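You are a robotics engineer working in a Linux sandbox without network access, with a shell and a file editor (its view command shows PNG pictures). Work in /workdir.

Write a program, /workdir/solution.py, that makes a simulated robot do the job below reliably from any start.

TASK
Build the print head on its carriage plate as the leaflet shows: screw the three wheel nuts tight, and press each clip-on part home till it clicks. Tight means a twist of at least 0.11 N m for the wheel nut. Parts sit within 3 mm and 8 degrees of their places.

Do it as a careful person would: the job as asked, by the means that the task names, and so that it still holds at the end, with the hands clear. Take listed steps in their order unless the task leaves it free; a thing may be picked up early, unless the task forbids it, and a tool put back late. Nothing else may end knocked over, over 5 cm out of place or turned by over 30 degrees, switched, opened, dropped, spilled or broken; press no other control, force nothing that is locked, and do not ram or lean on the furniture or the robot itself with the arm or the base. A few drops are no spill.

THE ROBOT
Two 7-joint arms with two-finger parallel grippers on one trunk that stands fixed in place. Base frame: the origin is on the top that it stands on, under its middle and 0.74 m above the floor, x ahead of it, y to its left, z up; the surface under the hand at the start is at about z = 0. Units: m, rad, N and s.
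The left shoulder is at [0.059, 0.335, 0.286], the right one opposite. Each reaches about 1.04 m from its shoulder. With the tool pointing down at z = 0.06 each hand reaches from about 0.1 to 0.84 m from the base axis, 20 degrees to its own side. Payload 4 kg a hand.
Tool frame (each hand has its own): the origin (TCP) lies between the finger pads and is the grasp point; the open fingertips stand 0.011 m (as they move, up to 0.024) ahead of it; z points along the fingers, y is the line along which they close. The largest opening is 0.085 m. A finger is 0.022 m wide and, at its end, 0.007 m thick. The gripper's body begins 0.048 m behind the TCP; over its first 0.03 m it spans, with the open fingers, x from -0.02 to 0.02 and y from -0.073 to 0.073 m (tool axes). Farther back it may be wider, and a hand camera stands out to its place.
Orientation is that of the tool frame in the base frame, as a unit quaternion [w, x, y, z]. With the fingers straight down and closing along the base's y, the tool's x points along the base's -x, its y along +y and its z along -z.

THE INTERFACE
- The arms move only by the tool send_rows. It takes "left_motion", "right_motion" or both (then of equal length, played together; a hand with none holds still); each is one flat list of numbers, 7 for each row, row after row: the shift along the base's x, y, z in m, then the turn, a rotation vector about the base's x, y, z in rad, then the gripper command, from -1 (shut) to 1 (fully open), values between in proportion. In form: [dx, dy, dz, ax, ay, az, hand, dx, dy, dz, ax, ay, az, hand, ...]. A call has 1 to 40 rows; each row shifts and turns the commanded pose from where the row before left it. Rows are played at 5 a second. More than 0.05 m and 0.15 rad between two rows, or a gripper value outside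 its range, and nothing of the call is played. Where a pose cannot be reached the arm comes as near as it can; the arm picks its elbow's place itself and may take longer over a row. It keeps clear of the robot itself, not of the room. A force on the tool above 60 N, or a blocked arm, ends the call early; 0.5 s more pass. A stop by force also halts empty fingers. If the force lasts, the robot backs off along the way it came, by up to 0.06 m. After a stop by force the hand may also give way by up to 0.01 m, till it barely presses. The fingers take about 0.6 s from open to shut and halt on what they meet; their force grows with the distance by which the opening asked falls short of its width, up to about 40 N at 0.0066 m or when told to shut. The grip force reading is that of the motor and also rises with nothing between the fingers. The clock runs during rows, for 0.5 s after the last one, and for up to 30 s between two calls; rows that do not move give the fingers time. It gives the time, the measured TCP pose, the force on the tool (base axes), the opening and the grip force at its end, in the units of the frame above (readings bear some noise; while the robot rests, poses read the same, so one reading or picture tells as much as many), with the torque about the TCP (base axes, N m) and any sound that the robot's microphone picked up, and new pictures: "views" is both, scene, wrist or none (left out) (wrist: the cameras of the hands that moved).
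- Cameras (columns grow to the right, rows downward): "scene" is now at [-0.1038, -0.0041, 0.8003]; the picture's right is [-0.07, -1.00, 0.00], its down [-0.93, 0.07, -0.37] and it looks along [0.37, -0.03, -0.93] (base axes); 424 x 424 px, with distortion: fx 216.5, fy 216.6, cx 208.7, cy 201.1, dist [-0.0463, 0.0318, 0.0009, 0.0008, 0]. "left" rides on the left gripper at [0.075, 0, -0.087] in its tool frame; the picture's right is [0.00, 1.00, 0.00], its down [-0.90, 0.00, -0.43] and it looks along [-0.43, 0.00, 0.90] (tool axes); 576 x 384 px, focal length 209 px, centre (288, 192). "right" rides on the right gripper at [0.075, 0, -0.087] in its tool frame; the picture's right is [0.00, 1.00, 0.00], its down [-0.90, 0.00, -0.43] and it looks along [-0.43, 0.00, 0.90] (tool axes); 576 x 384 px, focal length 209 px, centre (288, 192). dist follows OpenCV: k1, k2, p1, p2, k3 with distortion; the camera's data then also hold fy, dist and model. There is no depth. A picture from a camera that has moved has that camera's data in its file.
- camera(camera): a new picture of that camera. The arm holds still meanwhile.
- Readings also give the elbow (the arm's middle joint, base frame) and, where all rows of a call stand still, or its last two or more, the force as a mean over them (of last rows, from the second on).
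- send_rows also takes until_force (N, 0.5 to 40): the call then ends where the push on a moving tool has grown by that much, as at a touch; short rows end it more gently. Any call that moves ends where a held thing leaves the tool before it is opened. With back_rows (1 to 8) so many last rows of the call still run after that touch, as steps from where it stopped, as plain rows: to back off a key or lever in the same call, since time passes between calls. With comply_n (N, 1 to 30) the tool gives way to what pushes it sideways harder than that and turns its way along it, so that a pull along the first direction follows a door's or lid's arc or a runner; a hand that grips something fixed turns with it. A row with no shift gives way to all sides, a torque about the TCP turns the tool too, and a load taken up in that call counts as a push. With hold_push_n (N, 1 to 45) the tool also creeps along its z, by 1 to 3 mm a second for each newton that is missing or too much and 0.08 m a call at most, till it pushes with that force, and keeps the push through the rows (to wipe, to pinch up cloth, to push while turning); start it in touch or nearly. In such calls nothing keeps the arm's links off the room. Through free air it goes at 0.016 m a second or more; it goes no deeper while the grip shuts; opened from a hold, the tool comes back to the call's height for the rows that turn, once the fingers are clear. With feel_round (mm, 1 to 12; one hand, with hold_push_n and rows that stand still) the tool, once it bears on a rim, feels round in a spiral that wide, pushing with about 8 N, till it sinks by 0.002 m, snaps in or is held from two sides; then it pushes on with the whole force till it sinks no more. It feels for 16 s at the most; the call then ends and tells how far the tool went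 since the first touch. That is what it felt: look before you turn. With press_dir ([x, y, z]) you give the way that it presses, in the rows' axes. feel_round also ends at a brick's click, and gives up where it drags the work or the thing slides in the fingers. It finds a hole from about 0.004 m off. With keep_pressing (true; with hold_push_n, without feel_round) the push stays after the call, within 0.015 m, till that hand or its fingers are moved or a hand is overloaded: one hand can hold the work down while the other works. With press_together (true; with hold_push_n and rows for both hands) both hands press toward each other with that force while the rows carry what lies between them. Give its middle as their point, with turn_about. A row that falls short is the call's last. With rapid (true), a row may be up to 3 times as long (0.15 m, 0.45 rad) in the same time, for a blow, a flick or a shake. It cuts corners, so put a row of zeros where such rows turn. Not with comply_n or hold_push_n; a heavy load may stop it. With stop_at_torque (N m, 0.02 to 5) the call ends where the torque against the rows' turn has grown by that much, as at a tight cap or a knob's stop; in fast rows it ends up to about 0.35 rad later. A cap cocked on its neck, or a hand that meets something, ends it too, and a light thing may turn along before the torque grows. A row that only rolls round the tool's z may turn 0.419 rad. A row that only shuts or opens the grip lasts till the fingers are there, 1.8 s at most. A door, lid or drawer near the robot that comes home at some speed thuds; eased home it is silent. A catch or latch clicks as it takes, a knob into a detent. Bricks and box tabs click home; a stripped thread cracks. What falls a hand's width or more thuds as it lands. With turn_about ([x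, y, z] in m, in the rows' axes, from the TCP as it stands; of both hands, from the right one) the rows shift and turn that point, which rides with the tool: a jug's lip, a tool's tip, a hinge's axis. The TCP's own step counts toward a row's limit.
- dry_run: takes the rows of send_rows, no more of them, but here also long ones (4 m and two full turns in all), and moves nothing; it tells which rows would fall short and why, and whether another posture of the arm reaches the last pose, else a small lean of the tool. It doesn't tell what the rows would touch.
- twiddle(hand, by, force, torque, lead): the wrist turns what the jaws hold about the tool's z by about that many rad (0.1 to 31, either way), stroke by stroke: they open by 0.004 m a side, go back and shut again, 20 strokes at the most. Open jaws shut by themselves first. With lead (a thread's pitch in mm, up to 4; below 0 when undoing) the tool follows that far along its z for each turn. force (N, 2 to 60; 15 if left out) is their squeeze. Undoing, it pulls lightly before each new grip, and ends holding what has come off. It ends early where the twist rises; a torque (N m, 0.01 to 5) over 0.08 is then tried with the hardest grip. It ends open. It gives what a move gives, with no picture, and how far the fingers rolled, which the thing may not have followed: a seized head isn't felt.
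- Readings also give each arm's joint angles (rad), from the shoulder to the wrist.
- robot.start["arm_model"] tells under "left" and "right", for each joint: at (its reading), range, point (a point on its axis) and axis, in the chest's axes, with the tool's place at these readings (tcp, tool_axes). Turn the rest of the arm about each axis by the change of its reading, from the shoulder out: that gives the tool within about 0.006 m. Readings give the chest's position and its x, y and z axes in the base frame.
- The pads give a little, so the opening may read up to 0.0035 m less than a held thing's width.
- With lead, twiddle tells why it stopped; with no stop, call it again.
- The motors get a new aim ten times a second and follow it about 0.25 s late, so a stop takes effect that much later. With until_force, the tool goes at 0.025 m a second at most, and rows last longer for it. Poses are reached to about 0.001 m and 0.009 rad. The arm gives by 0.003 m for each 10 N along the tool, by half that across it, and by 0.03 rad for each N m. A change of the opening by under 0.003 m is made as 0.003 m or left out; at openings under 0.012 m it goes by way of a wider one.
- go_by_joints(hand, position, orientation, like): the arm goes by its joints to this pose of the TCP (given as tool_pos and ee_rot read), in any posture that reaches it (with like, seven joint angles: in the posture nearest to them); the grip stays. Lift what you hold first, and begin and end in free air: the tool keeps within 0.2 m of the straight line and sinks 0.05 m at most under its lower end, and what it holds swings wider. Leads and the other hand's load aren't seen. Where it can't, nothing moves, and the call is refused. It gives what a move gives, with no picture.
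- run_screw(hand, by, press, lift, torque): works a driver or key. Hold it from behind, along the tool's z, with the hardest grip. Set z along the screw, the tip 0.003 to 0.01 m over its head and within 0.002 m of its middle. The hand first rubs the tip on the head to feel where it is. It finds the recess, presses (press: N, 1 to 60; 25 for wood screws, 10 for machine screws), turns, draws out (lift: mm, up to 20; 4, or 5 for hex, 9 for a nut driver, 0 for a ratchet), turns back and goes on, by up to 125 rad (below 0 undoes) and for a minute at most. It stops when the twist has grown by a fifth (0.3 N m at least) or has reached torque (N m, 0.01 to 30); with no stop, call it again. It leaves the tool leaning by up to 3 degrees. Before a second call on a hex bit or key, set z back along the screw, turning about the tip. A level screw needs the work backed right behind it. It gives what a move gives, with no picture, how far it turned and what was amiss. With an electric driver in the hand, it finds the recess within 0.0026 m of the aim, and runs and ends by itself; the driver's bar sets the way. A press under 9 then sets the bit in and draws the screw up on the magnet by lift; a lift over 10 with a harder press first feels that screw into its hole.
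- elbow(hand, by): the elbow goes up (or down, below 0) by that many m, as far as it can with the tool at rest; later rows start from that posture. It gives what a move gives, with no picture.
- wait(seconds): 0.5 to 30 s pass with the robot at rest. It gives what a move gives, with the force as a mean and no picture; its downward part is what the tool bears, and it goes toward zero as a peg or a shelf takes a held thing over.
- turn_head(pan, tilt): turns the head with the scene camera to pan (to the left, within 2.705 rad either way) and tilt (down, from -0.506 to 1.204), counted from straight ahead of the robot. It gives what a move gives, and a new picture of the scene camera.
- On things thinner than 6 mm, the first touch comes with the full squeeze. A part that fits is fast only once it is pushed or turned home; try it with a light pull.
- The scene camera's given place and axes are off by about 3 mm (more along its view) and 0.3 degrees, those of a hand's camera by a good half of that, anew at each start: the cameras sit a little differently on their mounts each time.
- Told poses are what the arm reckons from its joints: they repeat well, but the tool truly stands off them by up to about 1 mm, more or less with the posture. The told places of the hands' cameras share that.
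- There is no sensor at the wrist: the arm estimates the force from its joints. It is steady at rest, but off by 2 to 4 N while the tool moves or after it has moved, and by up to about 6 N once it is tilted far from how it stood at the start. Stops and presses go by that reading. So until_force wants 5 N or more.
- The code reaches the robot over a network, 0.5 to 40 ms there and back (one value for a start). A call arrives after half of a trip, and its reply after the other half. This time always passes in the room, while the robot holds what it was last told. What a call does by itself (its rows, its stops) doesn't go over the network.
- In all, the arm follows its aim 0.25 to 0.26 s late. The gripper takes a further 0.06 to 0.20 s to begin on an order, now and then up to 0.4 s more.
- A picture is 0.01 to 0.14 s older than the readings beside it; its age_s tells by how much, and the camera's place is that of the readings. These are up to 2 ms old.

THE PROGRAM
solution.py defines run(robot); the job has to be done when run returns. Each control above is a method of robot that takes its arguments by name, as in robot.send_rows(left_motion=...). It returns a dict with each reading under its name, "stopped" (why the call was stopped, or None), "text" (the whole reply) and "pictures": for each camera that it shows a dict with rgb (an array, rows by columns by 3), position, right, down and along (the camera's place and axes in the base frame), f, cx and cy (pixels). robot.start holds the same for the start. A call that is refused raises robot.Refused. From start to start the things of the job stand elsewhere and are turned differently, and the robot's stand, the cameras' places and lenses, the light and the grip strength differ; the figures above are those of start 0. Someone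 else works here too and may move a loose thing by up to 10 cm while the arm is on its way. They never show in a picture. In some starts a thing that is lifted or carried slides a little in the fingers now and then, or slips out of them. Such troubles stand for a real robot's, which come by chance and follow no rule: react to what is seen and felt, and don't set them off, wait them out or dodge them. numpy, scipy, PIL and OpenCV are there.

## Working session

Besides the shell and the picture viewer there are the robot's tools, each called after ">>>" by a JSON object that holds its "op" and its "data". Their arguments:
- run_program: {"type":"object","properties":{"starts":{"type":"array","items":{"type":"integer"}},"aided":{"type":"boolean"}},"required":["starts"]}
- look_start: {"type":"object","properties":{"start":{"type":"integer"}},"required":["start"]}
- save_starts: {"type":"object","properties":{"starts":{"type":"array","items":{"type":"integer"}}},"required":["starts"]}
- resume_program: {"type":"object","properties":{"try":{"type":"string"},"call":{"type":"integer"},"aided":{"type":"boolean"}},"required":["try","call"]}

Start 0 reads:
time_s: 0.0
left_tool_pos: [0.4233, 0.1792, 0.3615]
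left_ee_rot: [0.0, -0.002, 1.0, 0.001]
left_ft_force: [0.0, 0.0, 0.0]
left_moment: [0.0, 0.0, 0.0]
left_grip_width: 0.0851
left_grip_force: 0.1
left_joint angles: [-0.162, 0.264, -0.74, 1.449, 0.18, 1.497, 2.566]
left_elbow: [0.163, 0.354, 0.6929]
right_tool_pos: [0.421, -0.1849, 0.3798]
right_ee_rot: [0.0, 0.0, 1.0, 0.001]
right_ft_force: [0.0, 0.0, 0.0]
right_moment: [0.0, 0.0, 0.0]
right_grip_width: 0.0851
right_grip_force: 0.1
right_joint angles: [-0.319, 0.297, -0.963, 1.403, 0.243, 1.564, 2.517]
right_elbow: [0.1701, -0.3751, 0.69]
chest position: [0.0002, 0.0001, 0.2858]
chest axes: [[1.0, 0.0004, 0.0], [-0.0004, 1.0, 0.0], [0.0, 0.0, 1.0]]
head pan, tilt: [-0.07, 1.194]
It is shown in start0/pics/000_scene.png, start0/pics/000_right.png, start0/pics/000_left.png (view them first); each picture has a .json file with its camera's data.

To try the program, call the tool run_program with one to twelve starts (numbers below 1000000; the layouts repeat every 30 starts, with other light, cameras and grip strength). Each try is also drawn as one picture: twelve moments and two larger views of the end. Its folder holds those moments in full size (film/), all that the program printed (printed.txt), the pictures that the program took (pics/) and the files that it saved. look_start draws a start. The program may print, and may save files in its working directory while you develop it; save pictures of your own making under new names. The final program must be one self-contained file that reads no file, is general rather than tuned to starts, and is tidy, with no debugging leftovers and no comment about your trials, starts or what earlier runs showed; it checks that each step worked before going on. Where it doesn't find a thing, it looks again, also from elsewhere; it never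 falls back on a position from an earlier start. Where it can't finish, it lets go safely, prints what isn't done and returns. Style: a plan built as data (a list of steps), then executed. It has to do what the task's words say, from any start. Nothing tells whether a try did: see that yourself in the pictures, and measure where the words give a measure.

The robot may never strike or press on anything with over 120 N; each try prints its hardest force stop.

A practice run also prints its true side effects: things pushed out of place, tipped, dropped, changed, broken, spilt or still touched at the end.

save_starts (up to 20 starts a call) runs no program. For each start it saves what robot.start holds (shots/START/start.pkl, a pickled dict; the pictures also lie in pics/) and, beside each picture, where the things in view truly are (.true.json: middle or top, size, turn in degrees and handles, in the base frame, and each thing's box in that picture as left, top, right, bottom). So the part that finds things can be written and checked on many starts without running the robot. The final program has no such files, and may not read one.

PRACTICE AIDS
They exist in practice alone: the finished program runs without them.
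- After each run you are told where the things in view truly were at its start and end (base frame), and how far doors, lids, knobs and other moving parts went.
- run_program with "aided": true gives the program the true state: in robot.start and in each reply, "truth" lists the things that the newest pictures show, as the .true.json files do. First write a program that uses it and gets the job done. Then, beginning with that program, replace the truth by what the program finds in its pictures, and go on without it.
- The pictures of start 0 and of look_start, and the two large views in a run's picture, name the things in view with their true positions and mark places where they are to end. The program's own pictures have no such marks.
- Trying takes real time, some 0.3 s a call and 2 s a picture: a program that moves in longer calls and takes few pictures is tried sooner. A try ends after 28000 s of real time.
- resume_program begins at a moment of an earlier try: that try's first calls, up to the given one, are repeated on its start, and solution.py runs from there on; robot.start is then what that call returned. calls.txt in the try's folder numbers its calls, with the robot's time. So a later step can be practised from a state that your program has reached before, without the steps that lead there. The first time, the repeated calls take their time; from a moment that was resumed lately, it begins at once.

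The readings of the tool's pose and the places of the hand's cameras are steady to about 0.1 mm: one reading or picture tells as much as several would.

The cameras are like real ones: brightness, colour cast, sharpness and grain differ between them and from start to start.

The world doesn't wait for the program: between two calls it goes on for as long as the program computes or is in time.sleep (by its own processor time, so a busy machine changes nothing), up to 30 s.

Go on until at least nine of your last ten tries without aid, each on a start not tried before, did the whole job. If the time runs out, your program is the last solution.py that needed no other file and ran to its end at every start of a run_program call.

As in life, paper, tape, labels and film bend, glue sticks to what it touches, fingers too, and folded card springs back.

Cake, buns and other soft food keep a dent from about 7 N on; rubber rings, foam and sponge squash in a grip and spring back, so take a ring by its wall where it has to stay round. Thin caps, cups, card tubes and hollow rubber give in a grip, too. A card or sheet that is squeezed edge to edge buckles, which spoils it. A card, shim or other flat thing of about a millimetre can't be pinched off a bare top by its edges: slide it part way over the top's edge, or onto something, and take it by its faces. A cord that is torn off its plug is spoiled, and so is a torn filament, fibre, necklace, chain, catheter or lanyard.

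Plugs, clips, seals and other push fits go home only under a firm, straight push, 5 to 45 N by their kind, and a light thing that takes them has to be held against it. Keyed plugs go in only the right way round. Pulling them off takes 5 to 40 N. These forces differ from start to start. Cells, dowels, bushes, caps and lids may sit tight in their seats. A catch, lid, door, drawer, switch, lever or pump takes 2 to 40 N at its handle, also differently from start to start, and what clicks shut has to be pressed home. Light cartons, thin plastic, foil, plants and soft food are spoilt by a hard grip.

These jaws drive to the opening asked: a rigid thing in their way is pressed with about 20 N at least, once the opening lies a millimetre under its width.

```bash
cd /workdir; ls -laR . | head -50; cat start0/pics/*.json; nproc; free -g; python3 -V
```

```text
.:
total 16
drwxr-xr-x  4 agent agent 4096 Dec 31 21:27 .
drwxr-xr-x 22 root  root  4096 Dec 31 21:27 ..
drwxr-xr-x  2 agent agent 4096 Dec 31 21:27 pics
drwxr-xr-x  3 agent agent 4096 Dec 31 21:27 start0

./pics:
total 8
drwxr-xr-x 2 agent agent 4096 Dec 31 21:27 .
drwxr-xr-x 4 agent agent 4096 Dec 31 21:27 ..

./start0:
total 12
drwxr-xr-x 3 agent agent 4096 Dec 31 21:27 .
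drwxr-xr-x 4 agent agent 4096 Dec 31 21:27 ..
drwxr-xr-x 2 agent agent 4096 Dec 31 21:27 pics

./start0/pics:
total 932
drwxr-xr-x 2 agent agent   4096 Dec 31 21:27 .
drwxr-xr-x 3 agent agent   4096 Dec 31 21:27 ..
-rw-r--r-- 1 agent agent    191 Jan  1  1970 000_left.json
-rw-r--r-- 1 agent agent 329119 Jan  1  1970 000_left.png
-rw-r--r-- 1 agent agent    194 Jan  1  1970 000_right.json
-rw-r--r-- 1 agent agent 319406 Jan  1  1970 000_right.png
-rw-r--r-- 1 agent agent    278 Jan  1  1970 000_scene.json
-rw-r--r-- 1 agent agent 279145 Jan  1  1970 000_scene.png
{"position": [0.348, 0.1788, 0.4484], "right": [-0.0026, 1.0, 0.001], "down": [0.9028, 0.002, 0.4301], "along": [0.4301, 0.002, -0.9028], "f": 209.2, "cx": 288.0, "cy": 192.0, "age_s": 0.026}{"position": [0.3454, -0.1855, 0.466], "right": [-0.0006, 1.0, 0.0007], "down": [0.9026, 0.0003, 0.4304], "along": [0.4304, 0.001, -0.9026], "f": 209.2, "cx": 288.0, "cy": 192.0, "age_s": 0.041}{"position": [-0.1038, -0.0041, 0.8003], "right": [-0.0701, -0.9975, 0.0], "down": [-0.9275, 0.0651, -0.368], "along": [0.3671, -0.0258, -0.9298], "f": 216.5, "cx": 208.7, "cy": 201.1, "fy": 216.6, "dist": [-0.0463, 0.0318, 0.0009, 0.0008, 0], "model": "radial", "age_s": 0.041}2
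               total        used        free      shared  buff/cache   available
Mem:               3           0           3           0           0           3
Swap:              0           0           0
Python 3.13.15
```

View /workdir/start0/pics/000_scene.png

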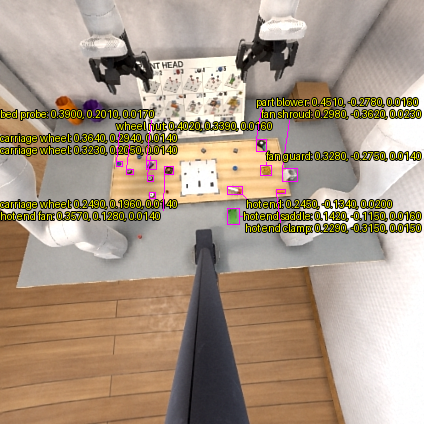

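View /workdir/start0/pics/000_right.png

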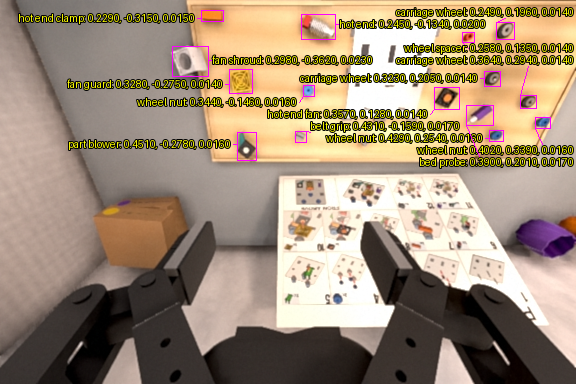

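View /workdir/start0/pics/000_left.png

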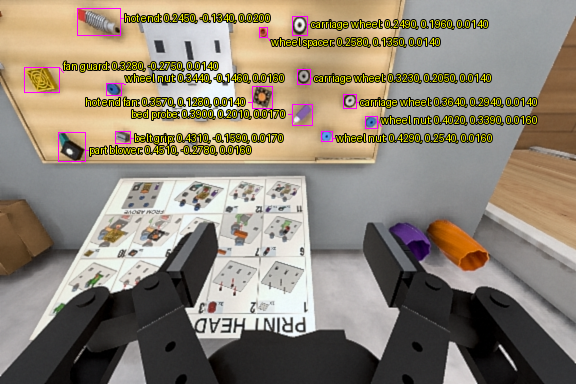

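>>> {"op": "save_starts", "data": {"starts": [0,1,2,3,4,5,6,7,8,9,10,11,12,13,14,15,16,17,18,19]}}

```text
shots/0: start.pkl, pics/000_scene.true.json, pics/000_right.true.json, pics/000_left.true.json
shots/1: start.pkl, pics/000_scene.true.json, pics/000_right.true.json, pics/000_left.true.json
shots/2: start.pkl, pics/000_scene.true.json, pics/000_right.true.json, pics/000_left.true.json
shots/3: start.pkl, pics/000_scene.true.json, pics/000_right.true.json, pics/000_left.true.json
shots/4: start.pkl, pics/000_scene.true.json, pics/000_right.true.json, pics/000_left.true.json
shots/5: start.pkl, pics/000_scene.true.json, pics/000_right.true.json, pics/000_left.true.json
shots/6: start.pkl, pics/000_scene.true.json, pics/000_right.true.json, pics/000_left.true.json
shots/7: start.pkl, pics/000_scene.true.json, pics/000_right.true.json, pics/000_left.true.json
shots/8: start.pkl, pics/000_scene.true.json, pics/000_right.true.json, pics/000_left.true.json
shots/9: start.pkl, pics/000_scene.true.json, pics/000_right.true.json, pics/000_left.true.json
shots/10: start.pkl, pics/000_scene.true.json, pics/000_right.true.json, pics/000_left.true.json
shots/11: start.pkl, pics/000_scene.true.json, pics/000_right.true.json, pics/000_left.true.json
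shots/12: start.pkl, pics/000_scene.true.json, pics/000_right.true.json, pics/000_left.true.json
shots/13: start.pkl, pics/000_scene.true.json, pics/000_right.true.json, pics/000_left.true.json
shots/14: start.pkl, pics/000_scene.true.json, pics/000_right.true.json, pics/000_left.true.json
shots/15: start.pkl, pics/000_scene.true.json, pics/000_right.true.json, pics/000_left.true.json
shots/16: start.pkl, pics/000_scene.true.json, pics/000_right.true.json, pics/000_left.true.json
shots/17: start.pkl, pics/000_scene.true.json, pics/000_right.true.json, pics/000_left.true.json
shots/18: start.pkl, pics/000_scene.true.json, pics/000_right.true.json, pics/000_left.true.json
shots/19: start.pkl, pics/000_scene.true.json, pics/000_right.true.json, pics/000_left.true.json
```

>>> {"op": "look_start", "data": {"start": 1}}

```text
time_s: 0.0
left_tool_pos: [0.4192, 0.4655, 0.2766]
left_ee_rot: [-0.001, 0.001, 1.0, 0.0]
left_ft_force: [0.0, 0.0, 0.0]
left_moment: [0.0, 0.0, 0.0]
left_grip_width: 0.0851
left_grip_force: 0.0
left_joint angles: [0.222, 0.248, 0.742, 1.735, -0.176, 1.229, -2.576]
left_elbow: [0.1662, 0.3132, 0.693]
right_tool_pos: [0.3757, -0.0095, 0.3275]
right_ee_rot: [0.0, 0.0, 1.0, 0.0]
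right_ft_force: [0.0, 0.0, 0.0]
right_moment: [0.0, 0.0, 0.0]
right_grip_width: 0.0851
right_grip_force: 0.0
right_joint angles: [0.798, 0.337, 0.01, 1.381, -0.003, 1.424, 2.356]
right_elbow: [0.1609, -0.2339, 0.683]
chest position: [-0.0001, 0.0, 0.286]
chest axes: [[1.0, 0.0, 0.0], [0.0, 1.0, 0.0], [0.0, 0.0, 1.0]]
head pan, tilt: [0.276, 1.178]
pictures: runs/002_start1/pics/000_scene.png, runs/002_start1/pics/000_right.png, runs/002_start1/pics/000_left.png
```

```bash
cd /workdir; ls shots/0 shots/0/pics; cat shots/0/pics/000_scene.true.json; echo; cat shots/0/pics/000_left.true.json; echo; python3 -c "
import pickle
s=pickle.load(open('shots/0/start.pkl','rb'))
for k,v in s.items():
    if k=='pictures':
        for c,p in v.items(): print(c,{a:(b if a!='rgb' else b.shape) for a,b in p.items()})
    else: print(k,repr(v))
"; pip list 2>/dev/null
```

```text
shots/0:
pics
start.pkl

shots/0/pics:
000_left.json
000_left.png
000_left.true.json
000_right.json
000_right.png
000_right.true.json
000_scene.json
000_scene.png
000_scene.true.json
{"time_s": 0.0, "things": [{"name": "wheel spacer", "centre": [0.258, 0.135, 0.014], "size": [0.012, 0.012, 0.01], "yaw": -90.0, "tilt": 0, "foot_top_z": [0.009, 0.019]}, {"name": "carriage wheel", "centre": [0.249, 0.196, 0.014], "size": [0.025, 0.023, 0.01], "yaw": -36.0, "tilt": 0, "foot_top_z": [0.009, 0.019], "box": [149, 192, 155, 198]}, {"name": "carriage wheel", "centre": [0.323, 0.205, 0.014], "size": [0.025, 0.023, 0.01], "yaw": -117.0, "tilt": 0, "foot_top_z": [0.009, 0.019], "box": [147, 175, 153, 181]}, {"name": "carriage wheel", "centre": [0.364, 0.294, 0.014], "size": [0.025, 0.023, 0.01], "yaw": 140.0, "tilt": 0, "foot_top_z": [0.009, 0.019], "box": [126, 169, 133, 174]}, {"name": "hot end", "centre": [0.245, -0.134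, 0.02], "size": [0.022, 0.062, 0.022], "yaw": -21.0, "tilt": 0, "foot_top_z": [0.009, 0.031], "box": [227, 186, 242, 194]}, {"name": "wheel nut", "centre": [0.344, -0.146, 0.016], "size": [0.021, 0.021, 0.014], "yaw": -38.0, "tilt": 0, "foot_top_z": [0.009, 0.023]}, {"name": "wheel nut", "centre": [0.429, 0.254, 0.016], "size": [0.021, 0.021, 0.014], "yaw": 101.0, "tilt": 0, "foot_top_z": [0.009, 0.023]}, {"name": "wheel nut", "centre": [0.402, 0.339, 0.016], "size": [0.021, 0.021, 0.014], "yaw": -25.0, "tilt": 0, "foot_top_z": [0.009, 0.023], "box": [116, 161, 122, 166]}, {"name": "hot end saddle", "centre": [0.142, -0.115, 0.016], "size": [0.036, 0.057, 0.032], "yaw": -88.0, "tilt": 0, "foot_top_z": [0.0, 0.032], "box": [227, 208, 239, 224]}, {"name": "hot end clamp", "centre": [0.229, -0.315, 0.015], "size": [0.034, 0.011, 0.011], "yaw": 87.0, "tilt": 0, "foot_top_z": [0.009, 0.02], "box": [276, 189, 285, 193]}, {"name": "fan shroud", "centre": [0.298, -0.362, 0.023], "size": [0.036, 0.036, 0.038], "yaw": 103.0, "tilt": 16, "foot_top_z": [0.0, 0.046], "box": [282, 168, 297, 181]}, {"name": "hot end fan", "centre": [0.357, 0.128, 0.014], "size": [0.03, 0.03, 0.01], "yaw": 159.0, "tilt": 0, "foot_top_z": [0.009, 0.019], "box": [164, 166, 173, 174]}, {"name": "fan guard", "centre": [0.328, -0.275, 0.014], "size": [0.036, 0.036, 0.009], "yaw": -82.0, "tilt": 0, "foot_top_z": [0.009, 0.018], "box": [260, 165, 271, 175]}, {"name": "bed probe", "centre": [0.39, 0.201, 0.017], "size": [0.014, 0.046, 0.015], "yaw": 46.0, "tilt": 0, "foot_top_z": [0.009, 0.024], "box": [146, 160, 156, 169]}, {"name": "part blower", "centre": [0.451, -0.278, 0.016], "size": [0.039, 0.047, 0.013], "yaw": -41.0, "tilt": 0, "foot_top_z": [0.009, 0.022], "box": [256, 139, 266, 151]}, {"name": "belt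 grip", "centre": [0.431, -0.159, 0.017], "size": [0.018, 0.015, 0.015], "yaw": -114.0, "tilt": 0, "foot_top_z": [0.009, 0.024]}]}
{"time_s": 0.0, "things": [{"name": "wheel spacer", "centre": [0.258, 0.135, 0.014], "size": [0.012, 0.012, 0.01], "yaw": -90.0, "tilt": 0, "foot_top_z": [0.009, 0.019], "box": [259, 27, 267, 37]}, {"name": "carriage wheel", "centre": [0.249, 0.196, 0.014], "size": [0.025, 0.023, 0.01], "yaw": -36.0, "tilt": 0, "foot_top_z": [0.009, 0.019], "box": [292, 16, 307, 35]}, {"name": "carriage wheel", "centre": [0.323, 0.205, 0.014], "size": [0.025, 0.023, 0.01], "yaw": -117.0, "tilt": 0, "foot_top_z": [0.009, 0.019], "box": [297, 69, 310, 84]}, {"name": "carriage wheel", "centre": [0.364, 0.294, 0.014], "size": [0.025, 0.023, 0.01], "yaw": 140.0, "tilt": 0, "foot_top_z": [0.009, 0.019], "box": [343, 94, 356, 108]}, {"name": "hot end", "centre": [0.245, -0.134, 0.02], "size": [0.022, 0.062, 0.022], "yaw": -21.0, "tilt": 0, "foot_top_z": [0.009, 0.031], "box": [77, 8, 120, 35]}, {"name": "wheel nut", "centre": [0.344, -0.146, 0.016], "size": [0.021, 0.021, 0.014], "yaw": -38.0, "tilt": 0, "foot_top_z": [0.009, 0.023], "box": [106, 83, 121, 95]}, {"name": "wheel nut", "centre": [0.429, 0.254, 0.016], "size": [0.021, 0.021, 0.014], "yaw": 101.0, "tilt": 0, "foot_top_z": [0.009, 0.023], "box": [321, 131, 332, 141]}, {"name": "wheel nut", "centre": [0.402, 0.339, 0.016], "size": [0.021, 0.021, 0.014], "yaw": -25.0, "tilt": 0, "foot_top_z": [0.009, 0.023], "box": [365, 116, 377, 128]}, {"name": "hot end saddle", "centre": [0.142, -0.115, 0.016], "size": [0.036, 0.057, 0.032], "yaw": -88.0, "tilt": 0, "foot_top_z": [0.0, 0.032]}, {"name": "hot end clamp", "centre": [0.229, -0.315, 0.015], "size": [0.034, 0.011, 0.011], "yaw": 87.0, "tilt": 0, "foot_top_z":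 [0.009, 0.02]}, {"name": "fan shroud", "centre": [0.298, -0.362, 0.023], "size": [0.036, 0.036, 0.038], "yaw": 103.0, "tilt": 16, "foot_top_z": [0.0, 0.046]}, {"name": "hot end fan", "centre": [0.357, 0.128, 0.014], "size": [0.03, 0.03, 0.01], "yaw": 159.0, "tilt": 0, "foot_top_z": [0.009, 0.019], "box": [252, 86, 272, 108]}, {"name": "fan guard", "centre": [0.328, -0.275, 0.014], "size": [0.036, 0.036, 0.009], "yaw": -82.0, "tilt": 0, "foot_top_z": [0.009, 0.018], "box": [24, 67, 59, 92]}, {"name": "bed probe", "centre": [0.39, 0.201, 0.017], "size": [0.014, 0.046, 0.015], "yaw": 46.0, "tilt": 0, "foot_top_z": [0.009, 0.024], "box": [292, 104, 312, 125]}, {"name": "part blower", "centre": [0.451, -0.278, 0.016], "size": [0.039, 0.047, 0.013], "yaw": -41.0, "tilt": 0, "foot_top_z": [0.009, 0.022], "box": [58, 132, 85, 161]}, {"name": "belt grip", "centre": [0.431, -0.159, 0.017], "size": [0.018, 0.015, 0.015], "yaw": -114.0, "tilt": 0, "foot_top_z": [0.009, 0.024], "box": [115, 131, 130, 143]}]}
stopped None
text 'time_s: 0.0\nleft_tool_pos: [0.4233, 0.1792, 0.3615]\nleft_ee_rot: [0.0, -0.002, 1.0, 0.001]\nleft_ft_force: [0.0, 0.0, 0.0]\nleft_moment: [0.0, 0.0, 0.0]\nleft_grip_width: 0.0851\nleft_grip_force: 0.1\nleft_joint angles: [-0.162, 0.264, -0.74, 1.449, 0.18, 1.497, 2.566]\nleft_elbow: [0.163, 0.354, 0.6929]\nright_tool_pos: [0.421, -0.1849, 0.3798]\nright_ee_rot: [0.0, 0.0, 1.0, 0.001]\nright_ft_force: [0.0, 0.0, 0.0]\nright_moment: [0.0, 0.0, 0.0]\nright_grip_width: 0.0851\nright_grip_force: 0.1\nright_joint angles: [-0.319, 0.297, -0.963, 1.403, 0.243, 1.564, 2.517]\nright_elbow: [0.1701, -0.3751, 0.69]\nchest position: [0.0002, 0.0001, 0.2858]\nchest axes: [[1.0, 0.0004, 0.0], [-0.0004, 1.0, 0.0], [0.0, 0.0, 1.0]]\nhead pan, tilt: [-0.07, 1.194]'
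time_s 0.0
left_tool_pos [0.4233, 0.1792, 0.3615]
left_ee_rot [0.0, -0.002, 1.0, 0.001]
left_ft_force [0.0, 0.0, 0.0]
left_moment [0.0, 0.0, 0.0]
left_grip_width 0.0851
left_grip_force 0.1
left_joint angles [-0.162, 0.264, -0.74, 1.449, 0.18, 1.497, 2.566]
left_elbow [0.163, 0.354, 0.6929]
right_tool_pos [0.421, -0.1849, 0.3798]
right_ee_rot [0.0, 0.0, 1.0, 0.001]
right_ft_force [0.0, 0.0, 0.0]
right_moment [0.0, 0.0, 0.0]
right_grip_width 0.0851
right_grip_force 0.1
right_joint angles [-0.319, 0.297, -0.963, 1.403, 0.243, 1.564, 2.517]
right_elbow [0.1701, -0.3751, 0.69]
chest position [0.0002, 0.0001, 0.2858]
chest axes [[1.0, 0.0004, 0.0], [-0.0004, 1.0, 0.0], [0.0, 0.0, 1.0]]
head pan, tilt [-0.07, 1.194]
scene {'position': array([-0.1038, -0.0041,  0.8003]), 'right': array([-0.0701, -0.9975,  0.    ]), 'down': array([-0.9275,  0.0651, -0.368 ]), 'along': array([ 0.3671, -0.0258, -0.9298]), 'f': 216.5, 'cx': 208.7, 'cy': 201.1, 'fy': 216.6, 'dist': array([-0.0463,  0.0318,  0.0009,  0.0008,  0.    ]), 'model': 'radial', 'age_s': 0.041, 'rgb': (424, 424, 3)}
right {'position': array([ 0.3454, -0.1855,  0.466 ]), 'right': array([-6.e-04,  1.e+00,  7.e-04]), 'down': array([9.026e-01, 3.000e-04, 4.304e-01]), 'along': array([ 0.4304,  0.001 , -0.9026]), 'f': 209.2, 'cx': 288.0, 'cy': 192.0, 'age_s': 0.041, 'rgb': (384, 576, 3)}
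left {'position': array([0.348 , 0.1788, 0.4484]), 'right': array([-0.0026,  1.    ,  0.001 ]), 'down': array([0.9028, 0.002 , 0.4301]), 'along': array([ 0.4301,  0.002 , -0.9028]), 'f': 209.2, 'cx': 288.0, 'cy': 192.0, 'age_s': 0.026, 'rgb': (384, 576, 3)}
arm_model {'left': {'at': [-0.16249, 0.26424, -0.7395, 1.44862, 0.17907, 1.49714, 2.56633], 'range': [[-3.05433, 3.05433], [-2.19911, 2.19911], [-3.05433, 3.05433], [0.03491, 2.53073], [-3.05433, 3.05433], [-2.04204, 2.04204], [-3.05433, 3.05433]], 'point': [[0.06, 0.33, -0.1283], [0.0591, 0.3353, 0.0], [0.1123, 0.3505, 0.2031], [0.1632, 0.3541, 0.4073], [0.3346, 0.2361, 0.393], [0.4233, 0.1787, 0.3852], [0.4233, 0.1789, 0.2178]], 'axis': [[0.0, 0.0, -1.0], [-0.1619, 0.9868, 0.0], [0.2577, 0.0423, 0.9653], [0.5223, 0.8344, -0.176], [0.8382, -0.5403, -0.0739], [0.5419, 0.8405, 0.0016], [0.0007, 0.0015, -1.0]], 'slides': [False, False, False, False, False, False, False], 'tcp': [0.4234, 0.1791, 0.0757], 'tool_axes': [[-1.0, -0.0025, -0.0007], [-0.0025, 1.0, 0.0015], [0.0007, 0.0015, -1.0]]}, 'right': {'at': [-0.31887, 0.29723, -0.96429, 1.40342, 0.2426, 1.56451, 2.51659], 'range': [[-3.05433, 3.05433], [-2.19911, 2.19911], [-3.05433, 3.05433], [0.03491, 2.53073], [-3.05433, 3.05433], [-2.04204, 2.04204], [-3.05433, 3.05433]], 'point': [[0.06, -0.33, -0.1283], [0.0583, -0.3351, 0.0], [0.1148, -0.3605, 0.2012], [0.1697, -0.3748, 0.4039], [0.3351, -0.2477, 0.4043], [0.4209, -0.1856, 0.4037], [0.4209, -0.1853, 0.2363]], 'axis': [[0.0, 0.0, 1.0], [0.3136, 0.9496, 0.0], [-0.2781, 0.0918, -0.9561], [-0.5672, 0.7876, 0.2406], [-0.8107, -0.5854, 0.0053], [-0.5854, 0.8107, 0.0004], [-0.0006, -0.0009, 1.0]], 'slides': [False, False, False, False, False, False, False], 'tcp': [0.4209, -0.1852, 0.0942], 'tool_axes': [[-1.0, -0.0004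, -0.0006], [-0.0004, 1.0, 0.0009], [0.0006, 0.0009, -1.0]]}}
```

View /workdir/runs/002_start1/pics/000_scene.png

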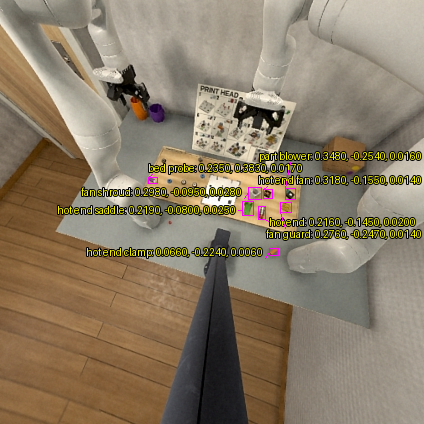

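>>> {"op": "save_starts", "data": {"starts": [20,21,22,23,24,25,26,27,28,29]}}

```text
shots/20: start.pkl, pics/000_scene.true.json, pics/000_right.true.json, pics/000_left.true.json
shots/21: start.pkl, pics/000_scene.true.json, pics/000_right.true.json, pics/000_left.true.json
shots/22: start.pkl, pics/000_scene.true.json, pics/000_right.true.json, pics/000_left.true.json
shots/23: start.pkl, pics/000_scene.true.json, pics/000_right.true.json, pics/000_left.true.json
shots/24: start.pkl, pics/000_scene.true.json, pics/000_right.true.json, pics/000_left.true.json
shots/25: start.pkl, pics/000_scene.true.json, pics/000_right.true.json, pics/000_left.true.json
shots/26: start.pkl, pics/000_scene.true.json, pics/000_right.true.json, pics/000_left.true.json
shots/27: start.pkl, pics/000_scene.true.json, pics/000_right.true.json, pics/000_left.true.json
shots/28: start.pkl, pics/000_scene.true.json, pics/000_right.true.json, pics/000_left.true.json
shots/29: start.pkl, pics/000_scene.true.json, pics/000_right.true.json, pics/000_left.true.json
```

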